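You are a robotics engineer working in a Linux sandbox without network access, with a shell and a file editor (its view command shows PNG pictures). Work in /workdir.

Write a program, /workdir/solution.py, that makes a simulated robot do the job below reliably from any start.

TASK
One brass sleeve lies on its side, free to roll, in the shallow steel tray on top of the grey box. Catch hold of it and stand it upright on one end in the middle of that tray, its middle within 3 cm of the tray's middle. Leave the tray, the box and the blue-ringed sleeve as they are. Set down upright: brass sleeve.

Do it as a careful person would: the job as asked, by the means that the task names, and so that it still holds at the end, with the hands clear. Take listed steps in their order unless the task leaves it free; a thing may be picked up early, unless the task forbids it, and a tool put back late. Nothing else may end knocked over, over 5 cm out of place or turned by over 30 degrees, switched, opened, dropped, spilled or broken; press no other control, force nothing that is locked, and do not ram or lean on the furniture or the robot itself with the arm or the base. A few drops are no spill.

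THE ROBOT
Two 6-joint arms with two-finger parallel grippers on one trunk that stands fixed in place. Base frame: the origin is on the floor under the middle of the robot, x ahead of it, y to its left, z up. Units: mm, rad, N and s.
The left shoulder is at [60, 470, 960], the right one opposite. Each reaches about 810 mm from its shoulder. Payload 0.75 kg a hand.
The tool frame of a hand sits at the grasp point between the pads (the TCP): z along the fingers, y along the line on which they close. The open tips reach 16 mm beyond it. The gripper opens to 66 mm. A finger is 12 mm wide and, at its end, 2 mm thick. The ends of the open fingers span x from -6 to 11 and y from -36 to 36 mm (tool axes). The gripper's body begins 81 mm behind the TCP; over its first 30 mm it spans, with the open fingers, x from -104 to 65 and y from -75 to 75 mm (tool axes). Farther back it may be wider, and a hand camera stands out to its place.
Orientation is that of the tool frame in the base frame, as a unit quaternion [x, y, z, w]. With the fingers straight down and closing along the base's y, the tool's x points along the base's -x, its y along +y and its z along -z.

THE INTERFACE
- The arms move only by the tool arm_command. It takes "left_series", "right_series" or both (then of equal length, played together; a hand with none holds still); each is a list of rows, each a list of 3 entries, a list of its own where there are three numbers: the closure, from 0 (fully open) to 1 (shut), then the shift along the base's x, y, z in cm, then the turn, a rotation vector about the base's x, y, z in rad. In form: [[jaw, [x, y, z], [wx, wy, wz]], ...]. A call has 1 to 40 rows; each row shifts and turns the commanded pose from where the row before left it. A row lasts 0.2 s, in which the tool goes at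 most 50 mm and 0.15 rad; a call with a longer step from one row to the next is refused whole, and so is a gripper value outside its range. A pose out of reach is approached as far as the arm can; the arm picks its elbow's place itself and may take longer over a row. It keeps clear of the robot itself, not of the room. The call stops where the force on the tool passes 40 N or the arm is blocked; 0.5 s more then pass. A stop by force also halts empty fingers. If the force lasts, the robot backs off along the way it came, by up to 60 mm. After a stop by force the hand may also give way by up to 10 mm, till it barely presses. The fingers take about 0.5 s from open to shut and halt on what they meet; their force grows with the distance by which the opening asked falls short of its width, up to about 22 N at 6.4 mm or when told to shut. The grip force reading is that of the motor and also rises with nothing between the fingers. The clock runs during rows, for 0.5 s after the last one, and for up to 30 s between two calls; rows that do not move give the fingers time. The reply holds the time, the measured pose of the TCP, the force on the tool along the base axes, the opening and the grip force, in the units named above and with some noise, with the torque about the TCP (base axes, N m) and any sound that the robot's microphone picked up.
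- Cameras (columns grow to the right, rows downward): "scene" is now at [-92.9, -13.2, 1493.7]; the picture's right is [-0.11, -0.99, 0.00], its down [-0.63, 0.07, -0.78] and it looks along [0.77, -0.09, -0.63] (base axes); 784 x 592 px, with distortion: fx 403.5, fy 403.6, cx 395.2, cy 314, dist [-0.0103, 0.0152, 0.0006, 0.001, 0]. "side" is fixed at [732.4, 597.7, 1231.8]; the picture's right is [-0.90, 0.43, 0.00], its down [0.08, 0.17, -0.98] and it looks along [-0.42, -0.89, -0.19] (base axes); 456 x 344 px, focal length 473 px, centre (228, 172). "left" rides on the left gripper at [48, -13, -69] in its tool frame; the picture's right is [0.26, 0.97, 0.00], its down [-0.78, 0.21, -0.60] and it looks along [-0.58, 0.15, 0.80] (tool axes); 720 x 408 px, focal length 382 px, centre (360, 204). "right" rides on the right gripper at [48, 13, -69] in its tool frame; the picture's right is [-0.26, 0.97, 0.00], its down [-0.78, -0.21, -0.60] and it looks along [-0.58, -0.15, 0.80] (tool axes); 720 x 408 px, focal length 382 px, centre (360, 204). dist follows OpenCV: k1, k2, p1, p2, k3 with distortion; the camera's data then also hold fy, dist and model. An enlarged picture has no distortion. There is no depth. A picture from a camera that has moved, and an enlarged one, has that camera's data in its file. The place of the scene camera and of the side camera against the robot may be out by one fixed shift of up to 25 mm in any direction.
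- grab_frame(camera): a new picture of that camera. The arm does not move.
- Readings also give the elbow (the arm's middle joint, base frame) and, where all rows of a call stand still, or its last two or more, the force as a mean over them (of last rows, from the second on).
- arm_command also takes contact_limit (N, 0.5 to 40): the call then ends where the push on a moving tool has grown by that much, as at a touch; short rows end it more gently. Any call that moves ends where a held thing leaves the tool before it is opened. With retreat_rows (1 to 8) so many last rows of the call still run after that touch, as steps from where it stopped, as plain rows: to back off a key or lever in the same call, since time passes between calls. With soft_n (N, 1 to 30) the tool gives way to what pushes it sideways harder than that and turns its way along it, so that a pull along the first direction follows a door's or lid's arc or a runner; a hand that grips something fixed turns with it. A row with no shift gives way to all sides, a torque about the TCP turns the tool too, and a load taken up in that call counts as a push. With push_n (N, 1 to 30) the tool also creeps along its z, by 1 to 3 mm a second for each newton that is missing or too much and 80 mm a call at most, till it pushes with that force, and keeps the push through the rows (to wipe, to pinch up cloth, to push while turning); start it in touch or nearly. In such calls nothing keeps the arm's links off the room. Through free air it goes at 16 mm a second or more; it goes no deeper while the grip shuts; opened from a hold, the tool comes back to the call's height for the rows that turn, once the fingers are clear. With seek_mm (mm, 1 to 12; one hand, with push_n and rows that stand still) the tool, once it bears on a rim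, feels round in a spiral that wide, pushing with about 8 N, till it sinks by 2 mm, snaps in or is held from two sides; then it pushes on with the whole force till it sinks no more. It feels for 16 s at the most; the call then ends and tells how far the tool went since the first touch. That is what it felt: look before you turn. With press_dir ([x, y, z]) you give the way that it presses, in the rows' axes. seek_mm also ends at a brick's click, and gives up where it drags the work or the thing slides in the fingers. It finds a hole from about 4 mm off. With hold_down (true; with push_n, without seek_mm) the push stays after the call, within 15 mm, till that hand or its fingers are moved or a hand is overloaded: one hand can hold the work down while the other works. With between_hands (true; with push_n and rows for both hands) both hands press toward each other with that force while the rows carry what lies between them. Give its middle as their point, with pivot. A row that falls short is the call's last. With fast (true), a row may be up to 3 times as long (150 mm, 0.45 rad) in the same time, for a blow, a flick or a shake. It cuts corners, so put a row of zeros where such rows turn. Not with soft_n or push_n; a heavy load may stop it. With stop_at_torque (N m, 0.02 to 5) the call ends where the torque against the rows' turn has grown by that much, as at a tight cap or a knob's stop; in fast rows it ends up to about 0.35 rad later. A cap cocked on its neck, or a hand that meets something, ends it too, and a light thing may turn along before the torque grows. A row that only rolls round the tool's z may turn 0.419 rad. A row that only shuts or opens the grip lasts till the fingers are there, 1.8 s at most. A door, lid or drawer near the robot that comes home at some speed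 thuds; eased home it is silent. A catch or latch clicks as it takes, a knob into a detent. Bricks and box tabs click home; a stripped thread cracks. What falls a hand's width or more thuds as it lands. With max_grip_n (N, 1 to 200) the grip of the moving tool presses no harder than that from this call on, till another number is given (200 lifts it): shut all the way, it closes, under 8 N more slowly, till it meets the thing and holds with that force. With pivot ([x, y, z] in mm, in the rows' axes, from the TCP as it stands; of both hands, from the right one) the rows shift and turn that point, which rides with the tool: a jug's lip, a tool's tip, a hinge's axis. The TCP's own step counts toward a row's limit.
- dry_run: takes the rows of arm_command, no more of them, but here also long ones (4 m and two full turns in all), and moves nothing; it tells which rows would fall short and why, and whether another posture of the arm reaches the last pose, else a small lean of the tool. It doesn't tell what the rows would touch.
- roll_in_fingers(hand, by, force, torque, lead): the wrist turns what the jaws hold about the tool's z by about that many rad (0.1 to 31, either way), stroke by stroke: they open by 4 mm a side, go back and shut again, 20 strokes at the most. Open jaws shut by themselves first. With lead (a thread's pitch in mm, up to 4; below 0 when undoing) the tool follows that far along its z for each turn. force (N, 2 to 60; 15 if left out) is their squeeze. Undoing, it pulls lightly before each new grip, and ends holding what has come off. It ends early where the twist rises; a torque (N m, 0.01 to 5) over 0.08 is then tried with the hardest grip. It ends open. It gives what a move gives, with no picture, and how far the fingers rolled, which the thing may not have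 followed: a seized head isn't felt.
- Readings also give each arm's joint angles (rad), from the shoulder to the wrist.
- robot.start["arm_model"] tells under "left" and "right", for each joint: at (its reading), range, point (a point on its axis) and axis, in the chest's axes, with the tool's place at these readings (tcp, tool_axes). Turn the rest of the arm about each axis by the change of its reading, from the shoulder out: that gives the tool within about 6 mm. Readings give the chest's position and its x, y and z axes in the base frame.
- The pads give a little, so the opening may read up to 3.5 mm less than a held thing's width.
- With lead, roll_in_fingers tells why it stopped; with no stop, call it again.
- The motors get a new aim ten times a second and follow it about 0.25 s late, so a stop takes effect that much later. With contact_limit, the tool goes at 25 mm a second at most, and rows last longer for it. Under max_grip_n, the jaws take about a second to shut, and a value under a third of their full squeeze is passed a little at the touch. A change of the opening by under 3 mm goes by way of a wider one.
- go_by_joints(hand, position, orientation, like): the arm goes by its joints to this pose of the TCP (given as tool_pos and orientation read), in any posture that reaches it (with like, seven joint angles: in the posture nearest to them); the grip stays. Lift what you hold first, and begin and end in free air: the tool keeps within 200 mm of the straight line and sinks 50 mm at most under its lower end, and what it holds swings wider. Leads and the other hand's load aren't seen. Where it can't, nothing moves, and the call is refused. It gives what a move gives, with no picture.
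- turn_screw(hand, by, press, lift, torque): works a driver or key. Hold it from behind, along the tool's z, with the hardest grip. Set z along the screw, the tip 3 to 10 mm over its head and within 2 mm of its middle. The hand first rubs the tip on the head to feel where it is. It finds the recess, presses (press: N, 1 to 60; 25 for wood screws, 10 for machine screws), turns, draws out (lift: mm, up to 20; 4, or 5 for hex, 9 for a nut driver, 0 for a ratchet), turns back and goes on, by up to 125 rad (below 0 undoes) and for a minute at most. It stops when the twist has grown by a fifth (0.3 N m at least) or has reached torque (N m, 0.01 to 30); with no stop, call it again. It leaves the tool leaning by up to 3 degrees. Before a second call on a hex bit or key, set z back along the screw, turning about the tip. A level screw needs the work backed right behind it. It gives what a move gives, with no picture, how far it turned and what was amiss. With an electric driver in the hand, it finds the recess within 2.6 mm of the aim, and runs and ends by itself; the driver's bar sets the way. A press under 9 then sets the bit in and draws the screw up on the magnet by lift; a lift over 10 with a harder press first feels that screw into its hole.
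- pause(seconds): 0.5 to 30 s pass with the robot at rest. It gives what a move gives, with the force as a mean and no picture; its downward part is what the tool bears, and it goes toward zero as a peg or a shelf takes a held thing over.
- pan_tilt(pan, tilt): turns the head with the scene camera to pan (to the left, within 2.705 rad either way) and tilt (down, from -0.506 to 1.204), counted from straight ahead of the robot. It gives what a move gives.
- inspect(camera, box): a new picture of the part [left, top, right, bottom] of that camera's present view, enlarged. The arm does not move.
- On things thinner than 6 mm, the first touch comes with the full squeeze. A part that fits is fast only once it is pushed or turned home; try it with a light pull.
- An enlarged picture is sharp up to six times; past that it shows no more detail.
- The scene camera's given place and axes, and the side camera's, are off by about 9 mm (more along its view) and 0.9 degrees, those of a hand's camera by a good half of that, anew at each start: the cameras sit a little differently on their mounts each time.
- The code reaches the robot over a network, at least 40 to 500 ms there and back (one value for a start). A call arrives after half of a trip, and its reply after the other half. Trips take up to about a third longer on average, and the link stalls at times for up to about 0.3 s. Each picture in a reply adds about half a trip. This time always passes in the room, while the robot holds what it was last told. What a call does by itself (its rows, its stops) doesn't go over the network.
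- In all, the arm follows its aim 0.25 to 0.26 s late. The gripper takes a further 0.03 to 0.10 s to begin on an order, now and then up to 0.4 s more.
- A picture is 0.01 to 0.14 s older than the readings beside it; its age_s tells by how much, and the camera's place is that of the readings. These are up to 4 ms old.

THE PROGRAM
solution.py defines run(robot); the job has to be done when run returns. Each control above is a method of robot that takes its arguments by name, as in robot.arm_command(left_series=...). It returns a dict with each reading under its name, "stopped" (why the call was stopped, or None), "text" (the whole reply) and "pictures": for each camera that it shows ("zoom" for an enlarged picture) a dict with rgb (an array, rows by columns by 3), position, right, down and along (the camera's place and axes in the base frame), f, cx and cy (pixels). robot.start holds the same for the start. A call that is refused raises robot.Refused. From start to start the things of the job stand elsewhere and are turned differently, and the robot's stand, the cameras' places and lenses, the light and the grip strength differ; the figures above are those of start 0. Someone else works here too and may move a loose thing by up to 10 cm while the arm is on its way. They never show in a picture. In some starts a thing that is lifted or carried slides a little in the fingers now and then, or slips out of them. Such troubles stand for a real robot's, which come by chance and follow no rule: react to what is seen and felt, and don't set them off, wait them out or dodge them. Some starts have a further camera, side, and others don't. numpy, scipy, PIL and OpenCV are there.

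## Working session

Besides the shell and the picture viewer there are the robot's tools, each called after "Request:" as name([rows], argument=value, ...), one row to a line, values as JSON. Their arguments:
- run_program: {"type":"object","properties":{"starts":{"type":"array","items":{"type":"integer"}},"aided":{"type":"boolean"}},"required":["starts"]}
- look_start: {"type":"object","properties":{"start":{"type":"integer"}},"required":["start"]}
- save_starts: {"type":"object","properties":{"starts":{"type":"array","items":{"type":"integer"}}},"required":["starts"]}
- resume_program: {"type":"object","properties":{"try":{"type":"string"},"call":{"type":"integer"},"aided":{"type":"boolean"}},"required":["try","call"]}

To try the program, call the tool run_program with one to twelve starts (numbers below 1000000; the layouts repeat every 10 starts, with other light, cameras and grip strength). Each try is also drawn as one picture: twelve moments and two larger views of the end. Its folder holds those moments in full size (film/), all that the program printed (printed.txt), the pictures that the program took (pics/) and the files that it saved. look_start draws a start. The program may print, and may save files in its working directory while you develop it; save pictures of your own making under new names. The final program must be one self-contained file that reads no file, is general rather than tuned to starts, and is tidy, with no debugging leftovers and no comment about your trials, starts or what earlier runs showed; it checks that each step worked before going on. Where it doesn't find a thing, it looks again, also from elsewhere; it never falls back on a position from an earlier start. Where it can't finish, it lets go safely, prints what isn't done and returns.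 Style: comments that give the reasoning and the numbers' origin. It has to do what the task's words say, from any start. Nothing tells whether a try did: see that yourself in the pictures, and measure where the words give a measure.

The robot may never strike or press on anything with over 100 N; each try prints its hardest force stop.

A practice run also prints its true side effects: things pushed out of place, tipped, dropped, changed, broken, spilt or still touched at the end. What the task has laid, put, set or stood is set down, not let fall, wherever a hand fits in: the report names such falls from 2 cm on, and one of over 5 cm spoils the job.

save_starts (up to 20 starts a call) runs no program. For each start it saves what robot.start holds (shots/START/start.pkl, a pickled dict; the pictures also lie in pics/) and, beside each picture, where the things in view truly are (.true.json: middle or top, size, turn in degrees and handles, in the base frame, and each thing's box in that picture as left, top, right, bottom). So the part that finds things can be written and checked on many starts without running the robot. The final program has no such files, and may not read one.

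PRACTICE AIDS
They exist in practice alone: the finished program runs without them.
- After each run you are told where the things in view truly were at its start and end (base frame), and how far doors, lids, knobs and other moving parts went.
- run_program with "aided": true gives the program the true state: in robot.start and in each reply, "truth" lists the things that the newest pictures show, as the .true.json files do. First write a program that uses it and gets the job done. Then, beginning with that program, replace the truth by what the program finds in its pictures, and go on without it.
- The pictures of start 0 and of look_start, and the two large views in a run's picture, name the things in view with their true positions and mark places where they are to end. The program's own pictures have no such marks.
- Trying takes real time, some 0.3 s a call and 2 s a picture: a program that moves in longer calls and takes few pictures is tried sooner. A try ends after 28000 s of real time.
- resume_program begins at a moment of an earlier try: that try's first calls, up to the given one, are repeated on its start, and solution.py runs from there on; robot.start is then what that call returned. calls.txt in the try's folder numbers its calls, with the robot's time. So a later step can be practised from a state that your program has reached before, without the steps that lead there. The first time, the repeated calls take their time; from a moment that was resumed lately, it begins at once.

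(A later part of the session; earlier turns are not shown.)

View /workdir/pics/m11.png

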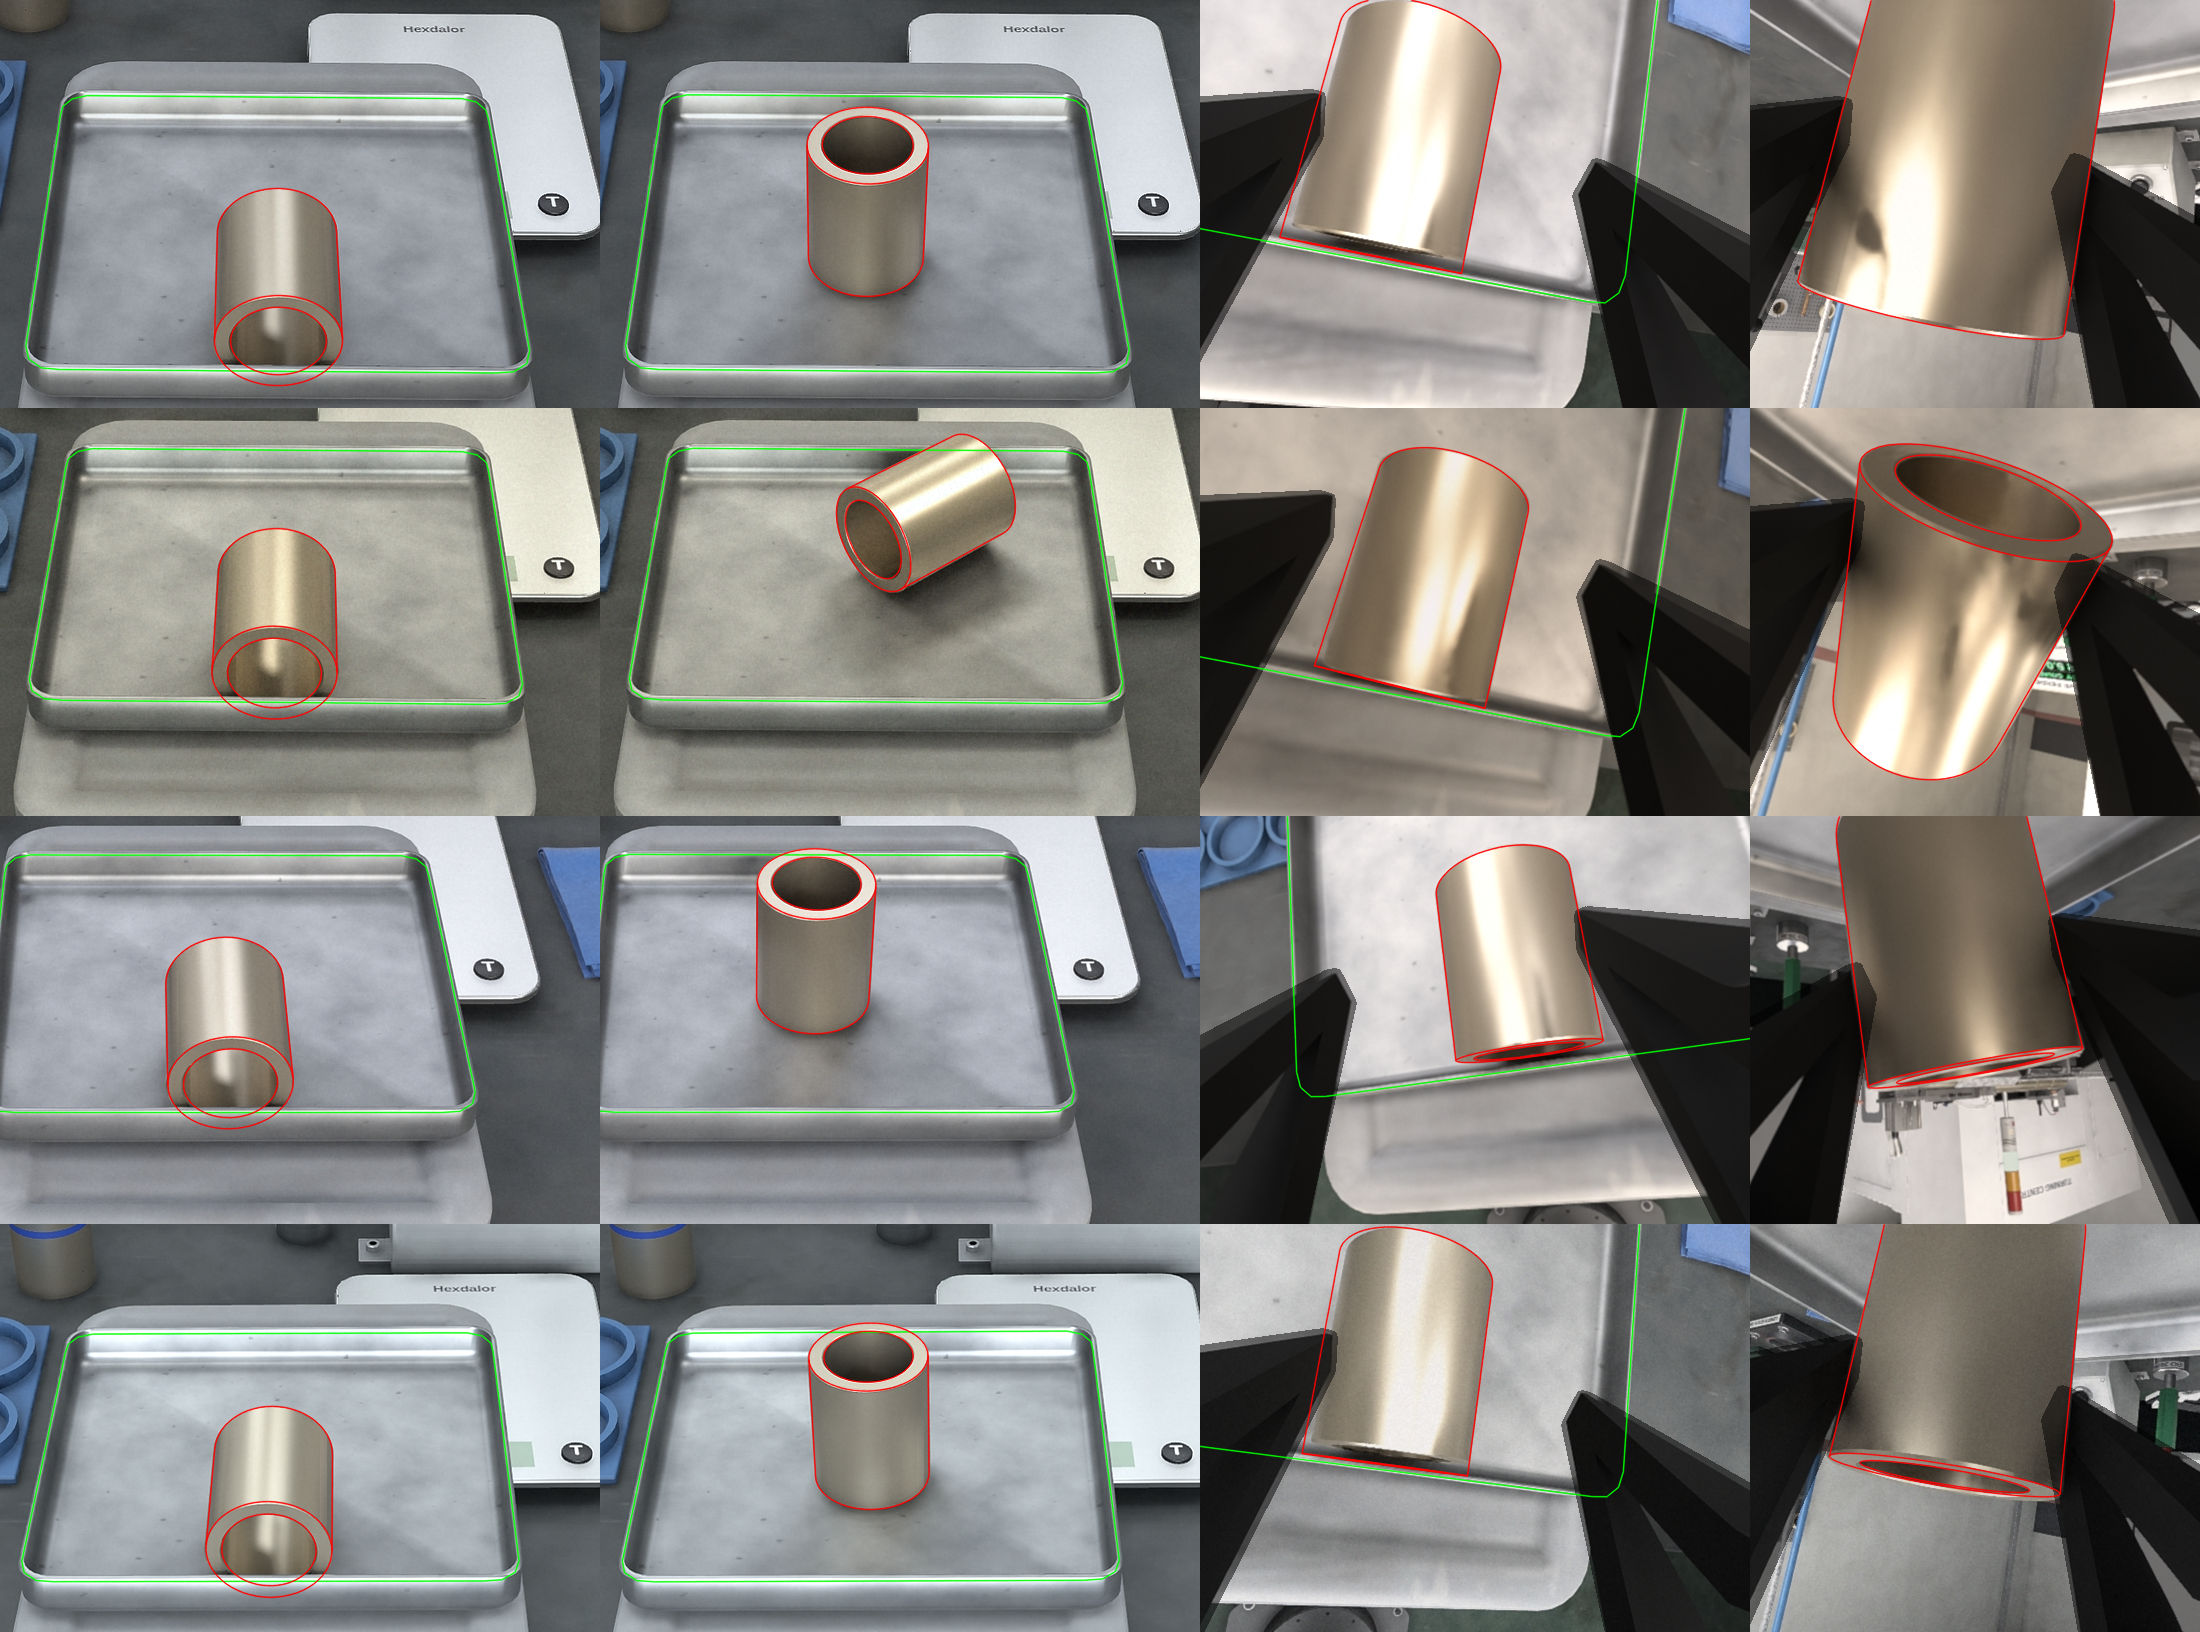

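```bash
cd /workdir && ls -la . src runs && cat src/1_head.py
```

```text
.:
total 76
drwxr-xr-x  7 agent agent 4096 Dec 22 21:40 .
drwxr-xr-x 22 root  root  4096 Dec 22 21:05 ..
-rw-r--r--  1 agent agent  863 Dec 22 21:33 ana.py
-rw-r--r--  1 agent agent 5866 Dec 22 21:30 exp1.py
-rw-r--r--  1 agent agent 1471 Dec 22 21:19 kin.py
-rw-r--r--  1 agent agent  597 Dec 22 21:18 mont.py
drwxr-xr-x  2 agent agent 4096 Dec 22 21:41 pics
drwxr-xr-x 19 agent agent 4096 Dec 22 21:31 runs
-rw-r--r--  1 agent agent  266 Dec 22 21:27 short.py
drwxr-xr-x 22 agent agent 4096 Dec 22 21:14 shots
-rw-r--r--  1 agent agent 5498 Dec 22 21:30 solution.py
drwxr-xr-x  2 agent agent 4096 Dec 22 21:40 src
drwxr-xr-x  3 agent agent 4096 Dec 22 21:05 start0
-rw-r--r--  1 agent agent 3164 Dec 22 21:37 t_finger.py
-rw-r--r--  1 agent agent  688 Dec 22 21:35 t_ridge.py
-rw-r--r--  1 agent agent 3388 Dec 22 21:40 t_vis.py
-rw-r--r--  1 agent agent  753 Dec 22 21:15 tab.py

runs:
total 76
drwxr-xr-x 19 agent agent 4096 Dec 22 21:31 .
drwxr-xr-x  7 agent agent 4096 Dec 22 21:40 ..
drwxr-xr-x  4 agent agent 4096 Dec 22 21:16 002_start0
drwxr-xr-x  4 agent agent 4096 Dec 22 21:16 002_start1
drwxr-xr-x  4 agent agent 4096 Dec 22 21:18 003_start0
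drwxr-xr-x  4 agent agent 4096 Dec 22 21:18 003_start16
drwxr-xr-x  4 agent agent 4096 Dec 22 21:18 003_start2
drwxr-xr-x  4 agent agent 4096 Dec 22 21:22 004_start0
drwxr-xr-x  4 agent agent 4096 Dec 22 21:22 004_start3
drwxr-xr-x  4 agent agent 4096 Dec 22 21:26 005_start0
drwxr-xr-x  4 agent agent 4096 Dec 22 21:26 005_start1
drwxr-xr-x  4 agent agent 4096 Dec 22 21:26 005_start2
drwxr-xr-x  4 agent agent 4096 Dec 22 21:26 005_start3
drwxr-xr-x  4 agent agent 4096 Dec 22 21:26 005_start4
drwxr-xr-x  4 agent agent 4096 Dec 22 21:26 005_start5
drwxr-xr-x  4 agent agent 4096 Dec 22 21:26 005_start6
drwxr-xr-x  4 agent agent 4096 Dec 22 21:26 005_start7
drwxr-xr-x  4 agent agent 4096 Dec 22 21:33 006_start1
drwxr-xr-x  4 agent agent 4096 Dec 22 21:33 006_start6

src:
total 32
drwxr-xr-x 2 agent agent  4096 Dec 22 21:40 .
drwxr-xr-x 7 agent agent  4096 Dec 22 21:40 ..
-rw-r--r-- 1 agent agent  4103 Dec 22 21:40 1_head.py
-rw-r--r-- 1 agent agent 14430 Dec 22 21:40 2_vision.py
"""Stand the brass sleeve upright in the middle of the steel tray.

The arms cannot reach the tray with the fingers straight down, and a level hand
would lie on the tray's rim. So the hand grips the lying sleeve across its
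diameter with the fingers sloping at about 45 degrees: half a turn of the wrist
then brings the sleeve upright, with the fingers at the same slope.

The head camera finds tray and sleeve and judges the result. All that needs
millimetres is measured by the hand's camera against the fingertips and the
tray's rim, since neither the cameras' mounts nor the arm's readings are exact.

Units are mm and rad. Points in a picture are complex: column + 1j * row.
"""
import itertools
from typing import NamedTuple

import cv2
import numpy as np
from scipy.spatial.transform import Rotation

UP = np.array([0.0, 0.0, 1.0])
LEVEL = np.array([1.0, 1.0, 0.0])
DEGREE = np.pi / 180

# The sleeve measures 53.4 x 67 mm and has a bore of 40 mm.
RADIUS, BORE_RADIUS, HALF_LENGTH = 26.7, 20.0, 33.5

# The tray measures 190 x 215 mm outside. These give the middle line of its rim,
# from the middle of its floor.
RIM_HALF = np.array([94.0, 106.5])
RIM_CORNER, RIM_HEIGHT = 12.0, 18.0

# From the gripper's data: the full opening, and the tips' reach beyond the TCP.
OPEN_GAP, TIP_Z = 66.0, 16.0


class Setback(Exception):
    """A step has not worked; the job goes on from a fresh look."""


# ---------------------------------------------------------------- geometry

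def unit(vectors):
    return vectors / np.maximum(np.linalg.norm(vectors, axis=-1, keepdims=True), 1e-9)


def rotation(vectors):
    return Rotation.from_rotvec(vectors).as_matrix()


def rotation_vector(matrix):
    return Rotation.from_matrix(matrix).as_rotvec()


class Pose(NamedTuple):
    """A frame, or a stack of frames: its origin, and its axes as columns."""
    place: np.ndarray
    axes: np.ndarray

    def carry(self, points):
        """Where points that are given in this frame lie."""
        return points @ np.swapaxes(self.axes, -1, -2) + self.place[..., None, :]

    def shifted(self, shift):
        return Pose(self.place + shift, self.axes)

    def pick(self, index):
        return Pose(self.place[index], self.axes[index])


class Sleeve(NamedTuple):
    middle: np.ndarray
    axis: np.ndarray

    @property
    def upright(self):
        return abs(self.axis[2]) > np.cos(45 * DEGREE)

    def out_of(self, frame):
        return Sleeve(frame.place + frame.axes @ self.middle, frame.axes @ self.axis)

    def within(self, frame):
        return Sleeve((self.middle - frame.place) @ frame.axes, self.axis @ frame.axes)

    def lowest(self):
        """Height of its lowest point."""
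        steep = np.minimum(np.abs(self.axis[..., 2]), 1)
        return self.middle[..., 2] - HALF_LENGTH * steep - RADIUS * np.sqrt(1 - steep ** 2)


def finger_section(gap, side, back):
    """Corners of a finger's cross-section, `back` mm behind its tip (tool frame).

    They come as inner -x, inner +x, outer +x, outer -x. The taper is that of
    the fingers' outline in the hand cameras' pictures.
    """
    half_width = 5.0 + 0.26 * back
    inner, outer = gap / 2 + 0.06 * back, gap / 2 + 2.2 + 0.32 * back
    corners = (-half_width, inner), (half_width, inner), (half_width, outer), (-half_width, outer)
    return np.array([[x, side * y, TIP_Z - back] for x, y in corners])


def rim_line():
    """The tray's rim as a closed line in the tray's frame, in steps of 8 mm."""
    points = []
    for quarter, signs in enumerate([(1, 1), (-1, 1), (-1, -1), (1, -1)]):
        for angle in (quarter + np.linspace(0, 1, 5)) * np.pi / 2:
            points.append((RIM_HALF - RIM_CORNER) * signs
                          + RIM_CORNER * np.array([np.cos(angle), np.sin(angle)]))
    points = np.array(points + points[:1])
    run = np.r_[0, np.cumsum(np.linalg.norm(np.diff(points, axis=0), axis=1))]
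    even = np.linspace(0, run[-1], 100)
    return np.c_[np.interp(even, run, points[:, 0]), np.interp(even, run, points[:, 1]),
                 np.full(even.size, RIM_HEIGHT)]


RIM = rim_line()
```

```bash
cd /workdir && cat src/2_vision.py
```

```text
# ------------------------------------------------------------------ seeing
# Each thing is found by moving a model of it until the model's lines lie on
# lines of the picture. A "field" holds, for each pixel, a complex number with
# the strength (about 1 at best) and the direction of the line there.

def blur(image, sigma):
    if np.iscomplexobj(image):
        return blur(image.real, sigma) + 1j * blur(image.imag, sigma)
    return cv2.GaussianBlur(np.ascontiguousarray(image, np.float32), (0, 0), sigma)


def widen(field, sigma):
    """A field whose lines, 3 px wide, are felt from afar with the same strength."""
    return blur(field, sigma) * np.float32(sigma / 1.3)


def dilate(image, size):
    return cv2.dilate(image.astype(np.float32), np.ones((size, size), np.uint8))


def gradient(image):
    down, right = np.gradient(image)
    return right + 1j * down


def sample(image, points):
    """The image at these points (a 2-D array); zero outside the picture."""
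    if np.iscomplexobj(image):
        pairs = np.ascontiguousarray(image, np.complex64).view(np.float32)
        return sample(pairs.reshape(*image.shape, 2), points).view(np.complex64)[..., 0]
    return cv2.remap(np.asarray(image, np.float32), points.real.astype(np.float32),
                     points.imag.astype(np.float32), cv2.INTER_LINEAR)


def support(field, paths, order):
    """How many pixels of each path run along lines of the field.

    Order 1 is for borders that have an inside, order 2 for lines that may be
    run either way (their field holds twice the angle); order 0 ignores direction.
    """
    steps = np.diff(paths.astype(np.complex64), axis=-1)
    lengths = np.abs(steps) + np.float32(1e-6)
    values = sample(field, paths[:, :-1] + steps / 2)
    return ((np.conj(values) * (steps / lengths) ** order).real * lengths).sum(axis=-1)


def best_of(score, candidates, count):
    values = np.concatenate([score(candidates[first:first + 2000])
                             for first in range(0, len(candidates), 2000)])
    return candidates[np.argsort(-values)[:count]]


def climb(score, starts, spread, rounds=14, brood=60):
    """Climb from each start by an evolution strategy; the summits come best first.

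    Each cloud of trials takes on the shape of its best steps, so it follows the
    narrow ridges along which, say, distance and tilt make up for each other.
    """
    random = np.random.default_rng(0)
    middles = np.array(starts, float)
    count, size = middles.shape
    shapes = np.tile(np.diag(np.square(spread)), (count, 1, 1))
    for _ in range(rounds):
        steps = random.standard_normal((count, brood, size))
        steps = steps @ np.linalg.cholesky(shapes).swapaxes(1, 2)
        values = score((middles[:, None] + steps).reshape(-1, size)).reshape(count, brood)
        best = np.take_along_axis(steps, np.argsort(-values)[:, :brood // 6, None], axis=1)
        shapes = 0.45 * shapes + 0.55 * best.swapaxes(1, 2) @ best / best.shape[1]
        middles += best.mean(axis=1)
    return best_of(score, middles, count)


def camera_pose(picture):
    axes = np.array([picture["right"], picture["down"], picture["along"]], float)
    return Pose(np.array(picture["position"], float), axes.T)


class View:
    """A picture, and the pose of its camera in the frame that we measure in."""

    def __init__(self, picture, camera):
        self.camera = camera
        self.focal = picture["f"]
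        self.centre = picture["cx"] - 0.5 + 1j * (picture["cy"] - 0.5)
        self.colour = blur(np.asarray(picture["rgb"]), 1.1)
        self.light = np.log(self.colour.mean(axis=2) + 20)
        self.free = np.ones(self.light.shape, np.float32)

    def project(self, points):
        local = (points - self.camera.place) @ self.camera.axes
        scale = self.focal / np.maximum(local[..., 2], 5)
        return self.centre + scale * (local[..., 0] + 1j * local[..., 1])

    def ray(self, pixel):
        slope = (pixel - self.centre) / self.focal
        return self.camera.axes @ unit(np.array([slope.real, slope.imag, 1]))

    def hide(self, points):
        """Leave out the part of the picture that a convex body covers."""
        pixels = self.project(points)
        hull = cv2.convexHull(np.c_[pixels.real, pixels.imag].round().astype(np.int32))
        cv2.fillConvexPoly(self.free, hull, 0)
        cv2.polylines(self.free, [hull], True, 0, 9)

    def yellowness(self):
        """Log of red and green over blue: about 0.2 on brass and 0 on grey.

        Most of any picture is grey, so its median gives the colour cast.
        """
        yellow = np.log(self.colour + 8) @ np.array([0.6, 0.4, -1], np.float32)
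        usable = (self.colour.max(axis=2) < 245) & (self.light >= np.median(self.light))
        return yellow - np.median(yellow[usable] if usable.any() else yellow)

    def brass_borders(self):
        """Field of order 1. A burnt-out highlight has no colour and makes no border."""
        brass = np.clip(self.yellowness(), 0, 0.22) / 0.18
        unburnt = np.clip((250 - self.colour.min(axis=2)) / 20, 0, 1)
        return 3.3j * gradient(blur(brass, 0.7)) * unburnt * self.free

    def edges(self):
        """Field of order 2, in which a faint edge counts nearly as a strong one."""
        slope = gradient(self.light)
        return -(slope / (dilate(np.abs(slope), 7) + 0.008)) ** 2 * self.free

    def bright_lines(self):
        """Field of order 2: thin lines that are brighter than both their sides."""
        bend = gradient(gradient(blur(self.light, 1.0)))
        twice = bend / (np.abs(bend) + 1e-9)
        across = 4j * np.sqrt(twice)
        rows, columns = np.indices(self.light.shape)
        pixels = columns + 1j * rows
        sides = np.maximum(sample(self.light, pixels + across), sample(self.light, pixels - across))
        height = np.maximum(self.light - sides - 0.005, 0)
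        return twice * height / (dilate(height, 5) + 0.03) * self.free


def fit_camera_shift(view):
    """How far a hand's camera sits off its given place, from the open fingertips.

    The view is in the tool's frame. The mount is off by about 5 mm; its half
    degree of turn comes to under 1 mm at the fingers and is taken up by the shift.
    """
    outlines = np.array([np.r_[finger_section(OPEN_GAP, side, 20)[:1],
                               finger_section(OPEN_GAP, side, 0)[:3],
                               finger_section(OPEN_GAP, side, 20)[2:3]][::side]
                         for side in (1, -1)])
    outlines = np.concatenate([np.linspace(outlines[:, k], outlines[:, k + 1], steps, axis=1)
                               for k, steps in enumerate((10, 8, 2, 10))], axis=1)
    slope = gradient(view.light)
    sharp = 1j * slope / (dilate(np.abs(slope), 9) + 0.03)

    def scorer(field):
        return lambda shifts: sum(support(field, view.project(line - shifts[:, None]), 1)
                                  for line in outlines)

    rough = scorer(widen(sharp, 5))
    grid = np.array(list(itertools.product(np.arange(-16.0, 17, 2), repeat=3)))
    shift = climb(scorer(sharp), climb(rough, best_of(rough, grid, 6), [1.5] * 3), [0.5] * 3)[:1]
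    length = np.abs(np.diff(view.project(outlines - shift))).sum()
    return shift[0], scorer(sharp)(shift)[0] / length


def fit_tray(view, guess, shift_doubt, turn_doubt):
    """The tray's pose from its gleaming rim, and the share of the rim that fits.

    The doubts tell how far the guess may well be off: as a shift to the right,
    downward and away as the camera sees it, and as a turn about x, y and z.
    """
    doubt = np.r_[shift_doubt, turn_doubt]
    away = unit(guess.place - view.camera.place)
    right = unit(np.cross(view.camera.axes[:, 1], away))
    ways = np.array([right, np.cross(away, right), away])
    sharp = view.bright_lines()

    def poses(changes):
        return Pose(guess.place + changes[:, :3] @ ways, rotation(changes[:, 3:]) @ guess.axes)

    def scorer(field, rim):
        # Straying by one doubt costs as much as 6 px of rim: enough to settle
        # what the picture leaves open, too little to outweigh what it shows.
        return lambda changes: (support(field, view.project(poses(changes).carry(rim)), 2)
                                - 6 * ((changes / doubt) ** 2).sum(axis=1))

    rough = scorer(widen(sharp, 6), RIM[::3])
    trials = np.random.default_rng(0).standard_normal((60000, 6)) * doubt
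    spread = np.minimum(doubt, [4, 4, 8, 0.03, 0.03, 0.03])
    found = climb(scorer(widen(sharp, 4), RIM), best_of(rough, trials, 24), spread, 10, 42)
    tray = poses(climb(scorer(sharp, RIM), found[:8], spread / 3, 18)[:1])
    line = view.project(tray.carry(RIM))
    return tray.pick(0), support(sharp, line, 2)[0] / max(support(view.free, line, 0)[0], 200)


class SleeveFinder:
    """Fits the sleeve's outline to the brass in a view, and its bore to the edges.

    The bore matters: seen from above at a slant, a standing sleeve and one that
    lies end-on have nearly the same outline.
    """

    def __init__(self, view):
        self.view = view
        self.borders, self.edges = view.brass_borders(), view.edges()

    def lines(self, sleeves, count):
        """Outlines; and of the nearer end: whether it shows, its edge and its bore."""
        to_eye = self.view.camera.place - sleeves.middle
        along = (to_eye * sleeves.axis).sum(axis=1, keepdims=True)
        across = to_eye - along * sleeves.axis
        axis = np.where(along < 0, -sleeves.axis, sleeves.axis)
        frames = Pose(sleeves.middle,
                      np.stack([unit(across), np.cross(axis, unit(across)), axis], axis=2))

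        def drawn(angle, radius, height):
            parts = np.broadcast_arrays(radius * np.cos(angle), radius * np.sin(angle), height)
            return self.view.project(frames.carry(np.stack(parts, axis=-1)))

        # The line of sight grazes the mantle at this angle from its nearest line.
        distance = np.linalg.norm(across, axis=1, keepdims=True)
        graze = np.arccos(RADIUS / np.maximum(distance, RADIUS))
        end_shows = np.abs(along) > HALF_LENGTH
        run = np.linspace(-1, 1, count)
        near_arc = np.where(end_shows, np.pi + (np.pi - graze) * run, -graze * run)
        outline = np.hstack([drawn(graze * run, RADIUS, -HALF_LENGTH),
                             drawn(graze, RADIUS, HALF_LENGTH * run),
                             drawn(near_arc, RADIUS, HALF_LENGTH),
                             drawn(-graze, RADIUS, -HALF_LENGTH * run)])
        bore = drawn(np.linspace(-np.pi, np.pi, 2 * count), BORE_RADIUS, HALF_LENGTH)
        return outline, end_shows[:, 0], drawn(graze * run, RADIUS, HALF_LENGTH), bore

    def scorer(self, model, sigma=None):
        """Score for the parameters of a model, which gives sleeves and their penalties."""
        borders = widen(self.borders, sigma) if sigma else self.borders
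        edges = widen(self.edges, sigma) if sigma else self.edges

        def score(parameters):
            sleeves, penalty = model(parameters)
            outline, end_shows, end_edge, bore = self.lines(sleeves, 9 if sigma else 22)
            inner = end_shows * (support(edges, end_edge, 2) + support(edges, bore, 2))
            return (support(borders, outline, 1) + 0.4 * (support(edges, outline, 2) + inner)
                    - penalty)
        return score

    def fit(self, model, trials, spread):
        """The model's best sleeve and its score; `spread` is the trials' spacing."""
        distance = np.linalg.norm(model(trials)[0].middle.mean(axis=0) - self.view.camera.place)
        rough = self.scorer(model, max(3.0, 2.5 * self.view.focal / distance))
        sharp = self.scorer(model)
        found = climb(rough, best_of(rough, trials, 8), spread, 8, 42)
        found = climb(sharp, found[:4], np.array(spread) / 2, 16)[:1]
        sleeves = model(found)[0]
        return Sleeve(sleeves.middle[0], sleeves.axis[0]), sharp(found)[0]

    def share(self, sleeve):
        """The share of this sleeve's visible outline that lies on a border of brass."""
        outline = self.lines(Sleeve(sleeve.middle[None], sleeve.axis[None]), 40)[0]
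        visible = max(support(self.view.free, outline, 0)[0], np.abs(np.diff(outline)).sum() / 3)
        return support(widen(self.borders, 2.5), outline, 1)[0] / visible

    def in_tray(self, tray):
        """The sleeve lying or standing anywhere on the tray's floor."""
        def lying(values):
            x, y, heading = values.T
            middles = tray.carry(np.c_[x, y, np.full_like(x, RADIUS)])
            return Sleeve(middles, np.c_[np.cos(heading), np.sin(heading)] @ tray.axes.T[:2]), 0

        def standing(values):
            middles = tray.carry(np.c_[values, np.full(len(values), HALF_LENGTH)])
            return Sleeve(middles, np.tile(tray.axes[:, 2], (len(values), 1))), 0

        xs, ys = (np.arange(20 - half, half - 19, 5) for half in RIM_HALF)
        headings = np.arange(0, 180, 15) * DEGREE
        fits = (self.fit(lying, np.array(list(itertools.product(xs, ys, headings))), [3, 3, 0.1]),
                self.fit(standing, np.array(list(itertools.product(xs, ys))), [3, 3]))
        return max(fits, key=lambda fit: fit[1])[0]

    def near(self, guess):
        """The sleeve in any pose within some 5 mm and 6 degrees of the guess."""
        doubt = np.array([5, 5, 5, 0.1, 0.1])
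        sideways = np.linalg.svd(guess.axis[None])[2][1:]

        def model(changes):
            sleeves = Sleeve(guess.middle + changes[:, :3],
                             unit(guess.axis + changes[:, 3:] @ sideways))
            return sleeves, 4 * ((changes / doubt) ** 2).sum(axis=1)

        trials = np.random.default_rng(0).standard_normal((2000, 5)) * doubt
        return self.fit(model, trials, doubt / 2.5)[0]

    def in_fingers(self):
        """The held sleeve (tool frame). The pads let it slide and swivel in their plane only."""
        def model(values):
            swivel, skew = values[:, 3:].T
            sleeves = Sleeve(values[:, :3], unit(np.c_[np.sin(swivel), skew, np.cos(swivel)]))
            return sleeves, 4 * ((values[:, 1] / 1.5) ** 2 + (skew / 0.03) ** 2)

        trials = itertools.product(np.arange(-32.0, 33, 4), [0], np.arange(-24, 41, 4),
                                   np.arange(0, 180, 7.5) * DEGREE, [0])
        return self.fit(model, np.array(list(trials)), [2.5, 1, 2.5, 0.07, 0.02])[0]
```

```bash
cd /workdir && cat kin.py exp1.py t_vis.py mont.py
```

```text
import numpy as np
from scipy.spatial.transform import Rotation as Rot
import cv2
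def rot(v): return cv2.Rodrigues(np.asarray(v,float))[0]
def rotvec(R): return Rot.from_matrix(R).as_rotvec()
def unit(v): v=np.asarray(v,float); return v/np.linalg.norm(v)
UP=np.array([0,0,1.])
class Chain:
    def __init__(s,start,side):
        m=start['arm_model'][side]
        s.used=[i for i,a in enumerate(m['axis']) if np.linalg.norm(a)>.5]
        C=np.array(start['chest axes']).T; o=np.array(start['chest position'])
        s.at=np.array(m['at'])[s.used]; s.lim=np.array(m['range'])[s.used]
        s.pt=np.array(m['point'])[s.used]@C.T+o; s.ax=np.array(m['axis'])[s.used]@C.T
        s.tcp=C@m['tcp']+o; s.R=C@np.array(m['tool_axes']).T
    def fk(s,q):
        R=np.eye(3);t=np.zeros(3);P=[];A=[]
        for p,a,d in zip(s.pt,s.ax,q-s.at):
            P.append(R@p+t);A.append(R@a)
            r=rot(a*d); t=t+R@(p-r@p); R=R@r
        p=R@s.tcp+t;A=np.array(A)
        return p,R@s.R,np.vstack([np.cross(A,p-np.array(P)).T,200*A.T])
    def ik(s,p,R,q):
        q=np.array(q,float)
        for _ in range(40):
            p0,R0,J=s.fk(q); e=np.r_[p-p0,200*rotvec(R@R0.T)]
            if np.linalg.norm(e)<.5: return q
            d=np.linalg.solve(J.T@J+25*np.eye(6),J.T@e); q+=d*min(1,.5/np.abs(d).max())
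        return None
def pick_R(a,al,phi,up=1):
    d=rot(a*phi)@-UP; z=np.cos(al)*a+np.sin(al)*d; x=up*(np.sin(al)*a-np.cos(al)*d)
    return np.c_[x,np.cross(z,x),z]
import numpy as np
from scipy.spatial.transform import Rotation as Rot
import cv2
def rot(v): return cv2.Rodrigues(np.asarray(v,float))[0]
def rotvec(R): return Rot.from_matrix(R).as_rotvec()
def unit(v): v=np.asarray(v,float); return v/np.linalg.norm(v)
UP=np.array([0,0,1.])
class Chain:
    def __init__(s,start,side):
        m=start['arm_model'][side]
        s.used=[i for i,a in enumerate(m['axis']) if np.linalg.norm(a)>.5]
        C=np.array(start['chest axes']).T; o=np.array(start['chest position'])
        s.at=np.array(m['at'])[s.used]; s.lim=np.array(m['range'])[s.used]
        s.pt=np.array(m['point'])[s.used]@C.T+o; s.ax=np.array(m['axis'])[s.used]@C.T
        s.tcp=C@m['tcp']+o; s.R=C@np.array(m['tool_axes']).T
    def fk(s,q):
        R=np.eye(3);t=np.zeros(3);P=[];A=[]
        for p,a,d in zip(s.pt,s.ax,q-s.at):
            P.append(R@p+t);A.append(R@a)
            r=rot(a*d); t=t+R@(p-r@p); R=R@r
        p=R@s.tcp+t;A=np.array(A)
        return p,R@s.R,np.vstack([np.cross(A,p-np.array(P)).T,200*A.T])
    def ik(s,p,R,q):
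        q=np.array(q,float)
        for _ in range(40):
            p0,R0,J=s.fk(q); e=np.r_[p-p0,200*rotvec(R@R0.T)]
            if np.linalg.norm(e)<.5: return q
            d=np.linalg.solve(J.T@J+25*np.eye(6),J.T@e); q+=d*min(1,.5/np.abs(d).max())
        return None
def pick_R(a,al,phi,up=1):
    d=rot(a*phi)@-UP; z=np.cos(al)*a+np.sin(al)*d; x=up*(np.sin(al)*a-np.cos(al)*d)
    return np.c_[x,np.cross(z,x),z]
import pickle
np.set_printoptions(precision=1,suppress=True,linewidth=200)
LOG=[]
class Arm:
    def __init__(s,robot,side):
        s.robot=robot;s.side=side;s.r=robot.start;s.chain=Chain(robot.start,side);s.jaw=0
        s.cp,s.cR=s.pose()
    def pose(s): return np.array(s.r[s.side+'_tool_pos']),Rot.from_quat(s.r[s.side+'_orientation']).as_matrix()
    def go(s,p,R,step=20,turn=.12,tag='',rest=0,**kw):
        d=p-s.cp;w=rotvec(R@s.cR.T)
        n=int(max(1,np.ceil(np.linalg.norm(d)/step),np.ceil(np.linalg.norm(w)/turn)))
        rows=[[s.jaw,(d/n/10).tolist(),(w/n).tolist()]]*n+[[s.jaw,[0,0,0],[0,0,0]]]*rest
        for k in range(0,len(rows),40):
            s.r=s.robot.arm_command(**{s.side+'_series':rows[k:k+40]},**kw)
        s.cp,s.cR=np.array(p,float),R
        q,Q=s.pose()
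        print(tag,'t',s.r['time'],'cmd',p,'err',q-p,np.degrees(rotvec(Q@R.T)),'F',s.r[s.side+'_ft_force'],s.r.get(s.side+'_mean force'),'T',s.r[s.side+'_wrist_torque'],'open',s.r[s.side+'_opening'],s.r[s.side+'_grip_force'],s.r[s.side+'_joint angles'],s.r['stopped'],[(t['centre'],t['yaw'],t['tilt']) for t in s.r['truth'] if t['name']=='brass sleeve'],[l for l in s.r['text'].split('\n') if 'sound' in l or 'hear' in l])
    def settle(s,p,R,tag='',tol=2,n=4,**kw):
        for k in range(n):
            e=p-s.pose()[0]
            if k and np.linalg.norm(e)<tol: break
            s.go(s.cp+e,R,tag=tag+str(k),**kw)
    def snap(s,tag):
        r=s.robot.grab_frame(camera=s.side)
        LOG.append((tag,r['pictures'][s.side],r['truth'],{k:v for k,v in s.r.items() if k!='pictures'}))
def proj(c,P):
    d=np.array(P)-c['position']; z=d@c['along']
    return np.array([c['cx']+c['f']*(d@c['right'])/z,c['cy']+c['f']*(d@c['down'])/z]),z
def run(robot):
    T=lambda r,n:[t for t in r['truth'] if t['name']==n][0]
    tray=np.array(T(robot.start,'blank tray')['top'])
    arms={h:Arm(robot,h) for h in('left','right')}
    for h,a in arms.items(): a.go(np.array([270,290*(1 if h=='left' else -1),1140.]),a.cR,40)
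    robot.pan_tilt(pan=0,tilt=.68)
    cam=robot.grab_frame(camera='scene')['pictures']['scene']
    def zoom(tag):
        p,z=proj(cam,tray+[0,0,15]);w=180*cam['f']/z
        r=robot.inspect(camera='scene',box=[int(p[0]-w),int(p[1]-.75*w),int(p[0]+w),int(p[1]+.75*w)])
        LOG.append((tag,r['pictures']['zoom'],r['truth'],None))
        if 'side' in robot.start['pictures']:
            c=robot.start['pictures']['side'];p,z=proj(c,tray+[-40,0,45]);w=180*c['f']/z
            robot.inspect(camera='side',box=[int(max(0,p[0]-w)),int(max(0,p[1]-.75*w)),int(min(456,p[0]+w)),int(min(344,p[1]+.75*w))])
        return r
    r=zoom('s0')
    arm=arms['left' if tray[1]>=0 else 'right']; sg=1 if arm.side=='left' else -1
    al=np.radians(44);phi=np.radians(-10*sg)
    Rn=pick_R(np.array([1.,0,0]),al,phi,-1)
    arm.go(np.array([380,230*sg,1130.]),Rn,40,tag='pitch')
    for k in(1,2): arm.go(arm.cp,Rn@rot([0,0,sg*np.pi/2*k]),tag='roll',turn=.14)
    off=[4,9,14][int(cam['f']*10)%3];print('off',off)
    for k in range(3):
        t=T(r,'brass sleeve');c=np.array(t['centre']);y=np.radians(t['yaw']+90);a=np.array([np.cos(y),np.sin(y),0])
        if a[0]<0:a=-a
        R=pick_R(a,al,phi,1); g=c-off*a+4*UP
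        arm.settle(g+70*UP-25*a,R,tag='pre',n=1);arm.snap('pre')
        r=arm.r;r=dict(truth=LOG[-1][2])
        try:
            if np.linalg.norm(np.array(T(r,'brass sleeve')['centre'])-c)<3:break
        except IndexError: print('not seen');break
    arm.settle(g+40*UP-8*a,R,step=10,tag='pre2',n=1);arm.snap('pre2')
    arm.settle(g,R,step=6,tag='down');arm.snap('down')
    arm.jaw=1;arm.go(arm.cp,R,tag='shut',rest=2);arm.snap('shut')
    arm.settle(g+40*UP,R,step=6,tag='lift');arm.snap('lift')
    sh=arm.chain.pt[1];h=unit((tray-sh)*[1,1,0]);R1=pick_R(h,np.pi/2-al,0,-1)
    top=tray+72*UP-8*h
    Rb=R1@rot([0,0,np.pi]);w=rotvec(Rb@R.T);p0=g+40*UP
    for k in(1,2,3,4):
        arm.settle(p0+(top-p0)*k/4,rot(w*k/4)@R@rot([0,0,-sg*np.pi*k/4]),tag='turn',n=1)
    arm.snap('top');zoom('stop')
    for k in range(12):
        arm.go(arm.cp-5*UP,R1,3,tag='lower',rest=2)
    arm.snap('set')
    arm.jaw=0;arm.go(arm.cp,R1,tag='open',rest=2);arm.snap('open')
    arm.go(arm.cp-80*R1[:,2]+20*UP,R1,10,tag='back');arm.snap('back')
    arm.go(np.array([330,290*sg,1130.]),R1,30,tag='away')
    zoom('send')
    pickle.dump(LOG,open('log.pkl','wb'))
    print(' '*2000)
import pickle,time,sys
exec(open('src/1_head.py').read()+open('src/2_vision.py').read())
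np.set_printoptions(precision=1,suppress=True,linewidth=200)
def draw(im,paths,col):
    for p in paths: cv2.polylines(im,[(np.c_[p.real,p.imag]*8).round().astype(np.int32)],False,col,1,cv2.LINE_AA,3)
def drawsl(im,F,s):
    o,e,a,b=F.lines(Sleeve(s.middle[None],s.axis[None]),30); draw(im,[o[0]]+([a[0],b[0]] if e[0] else []),(255,0,0))
def tr(T,n):
    t=[t for t in T if t['name']==n]; return t[0] if t else None
if __name__=='__main__':
  rows=[]
  for i in range(8):
    L={x[0]:x for x in pickle.load(open(f'runs/005_start{i}/log.pkl','rb'))}
    st=pickle.load(open(f'shots/{i}/start.pkl','rb'));side='right' if i==3 else 'left'
    T0=np.array(tr(L['s0'][2],'blank tray')['top']);ims=[]
    for tag in('s0','send'):
        _,p,T,_=L[tag];t0=time.time();v=View(p,camera_pose(p));ts=tr(T,'brass sleeve')
        tray,q=fit_tray(v,Pose(np.array(ts['centre'])-[0,0,30],np.eye(3)),[45,30,50],[.012,.012,.3])
        t1=time.time();F=SleeveFinder(v);s=F.in_tray(tray);w=s.within(tray)
        print(i,tag,'tray',tray.place-T0,np.degrees(rotation_vector(tray.axes)),'q %.2f'%q,'sleeve err',w.middle-(ts['centre']-T0),w.axis*10,'q %.2f'%F.share(s),'t %.1f %.1f'%(t1-t0,time.time()-t1))
        im=p['rgb'].copy();draw(im,[v.project(tray.carry(RIM))],(0,255,0));drawsl(im,F,s);ims.append(im[130:538,150:750])
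    tool0=Pose(np.array(st[side+'_tool_pos']),Rotation.from_quat(st[side+'_orientation']).as_matrix());c=camera_pose(st['pictures'][side])
    mount=Pose((c.place-tool0.place)@tool0.axes,tool0.axes.T@c.axes)
    for tag in('pre','pre2'):
        _,p,T,r=L[tag];t0=time.time()
        sh,q=fit_camera_shift(View(p,mount));c=camera_pose(p);R=c.axes@mount.axes.T;tool=Pose(c.place-R@mount.place,R)
        v=View(p,c.shifted(R@sh))
        for sd in(1,-1): v.hide(tool.carry(np.r_[finger_section(66,sd,0),finger_section(66,sd,70)]))
        tray,qt=fit_tray(v,Pose(T0,np.eye(3)),[12,12,8],[.06]*3)
        F=SleeveFinder(v);s0=F.in_tray(tray);s=F.near(s0);E=tray.axes.T;ts=tr(T,'brass sleeve')
        print(i,tag,'cam',sh,'q %.2f'%q,'skew',np.degrees(rotation_vector(E)),'tray',tool.place+E@(tray.place-tool.place)-T0,'q %.2f'%qt,'rel',s0.within(tray).middle-(ts['centre']-T0),s.within(tray).middle-(ts['centre']-T0),s.within(tray).axis*57,'q %.2f'%F.share(s),'t %.1f'%(time.time()-t0))
    im=p['rgb'].copy();im[v.free==0]//=2;draw(im,[v.project(tray.carry(RIM))],(0,255,0));drawsl(im,F,s);ims.append(im[:,100:650])
    for tag in('shut','lift','top','set'):
        _,p,T,r=L[tag];t0=time.time();v=View(p,mount.shifted(sh));g=r[side+'_opening']
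        for sd in(1,-1): v.hide(np.r_[finger_section(g,sd,0),finger_section(g,sd,70)])
        F=SleeveFinder(v);s=F.in_fingers();R=camera_pose(p).axes@mount.axes.T;ts=tr(T,'brass sleeve')
        print(i,tag,'open',g,s.middle,'swivel %.1f skew %.1f'%(np.degrees(np.arctan2(s.axis[0],s.axis[2])),57*s.axis[1]),'q %.2f'%F.share(s),'tilt %.1f raw %.1f'%(np.degrees(np.arccos(abs((E@R@s.axis)[2]))),np.degrees(np.arccos(abs((R@s.axis)[2])))),ts['tilt'],'pos err',r[side+'_tool_pos']+E@R@s.middle-ts['centre'],'t %.1f'%(time.time()-t0))
        if tag=='top': im=p['rgb'].copy();im[v.free==0]//=2;drawsl(im,F,s);ims.append(im[:,150:600])
    rows.append(np.hstack(ims))
  cv2.imwrite('pics/m11.png',np.vstack([rows[k] for k in(1,2,3,5)])[...,::-1])
import sys
from PIL import Image, ImageDraw
out,cols,w=sys.argv[1],int(sys.argv[2]),int(sys.argv[3]); fs=sys.argv[4:]
ims=[Image.open(f).convert('RGB') for f in fs]
ims=[i.resize((w,int(i.size[1]*w/i.size[0])),Image.LANCZOS) for i in ims]
rows=[ims[k:k+cols] for k in range(0,len(ims),cols)]
W=Image.new('RGB',(w*cols,sum(max(i.size[1] for i in r) for r in rows))); y=0;k=0
for r in rows:
    for j,i in enumerate(r):
        ImageDraw.Draw(i).text((3,3),fs[k].replace('runs/','').replace('pics/',''),fill=(255,255,0)); k+=1
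        W.paste(i,(j*w,y))
    y+=max(i.size[1] for i in r)
W.save(out)
```

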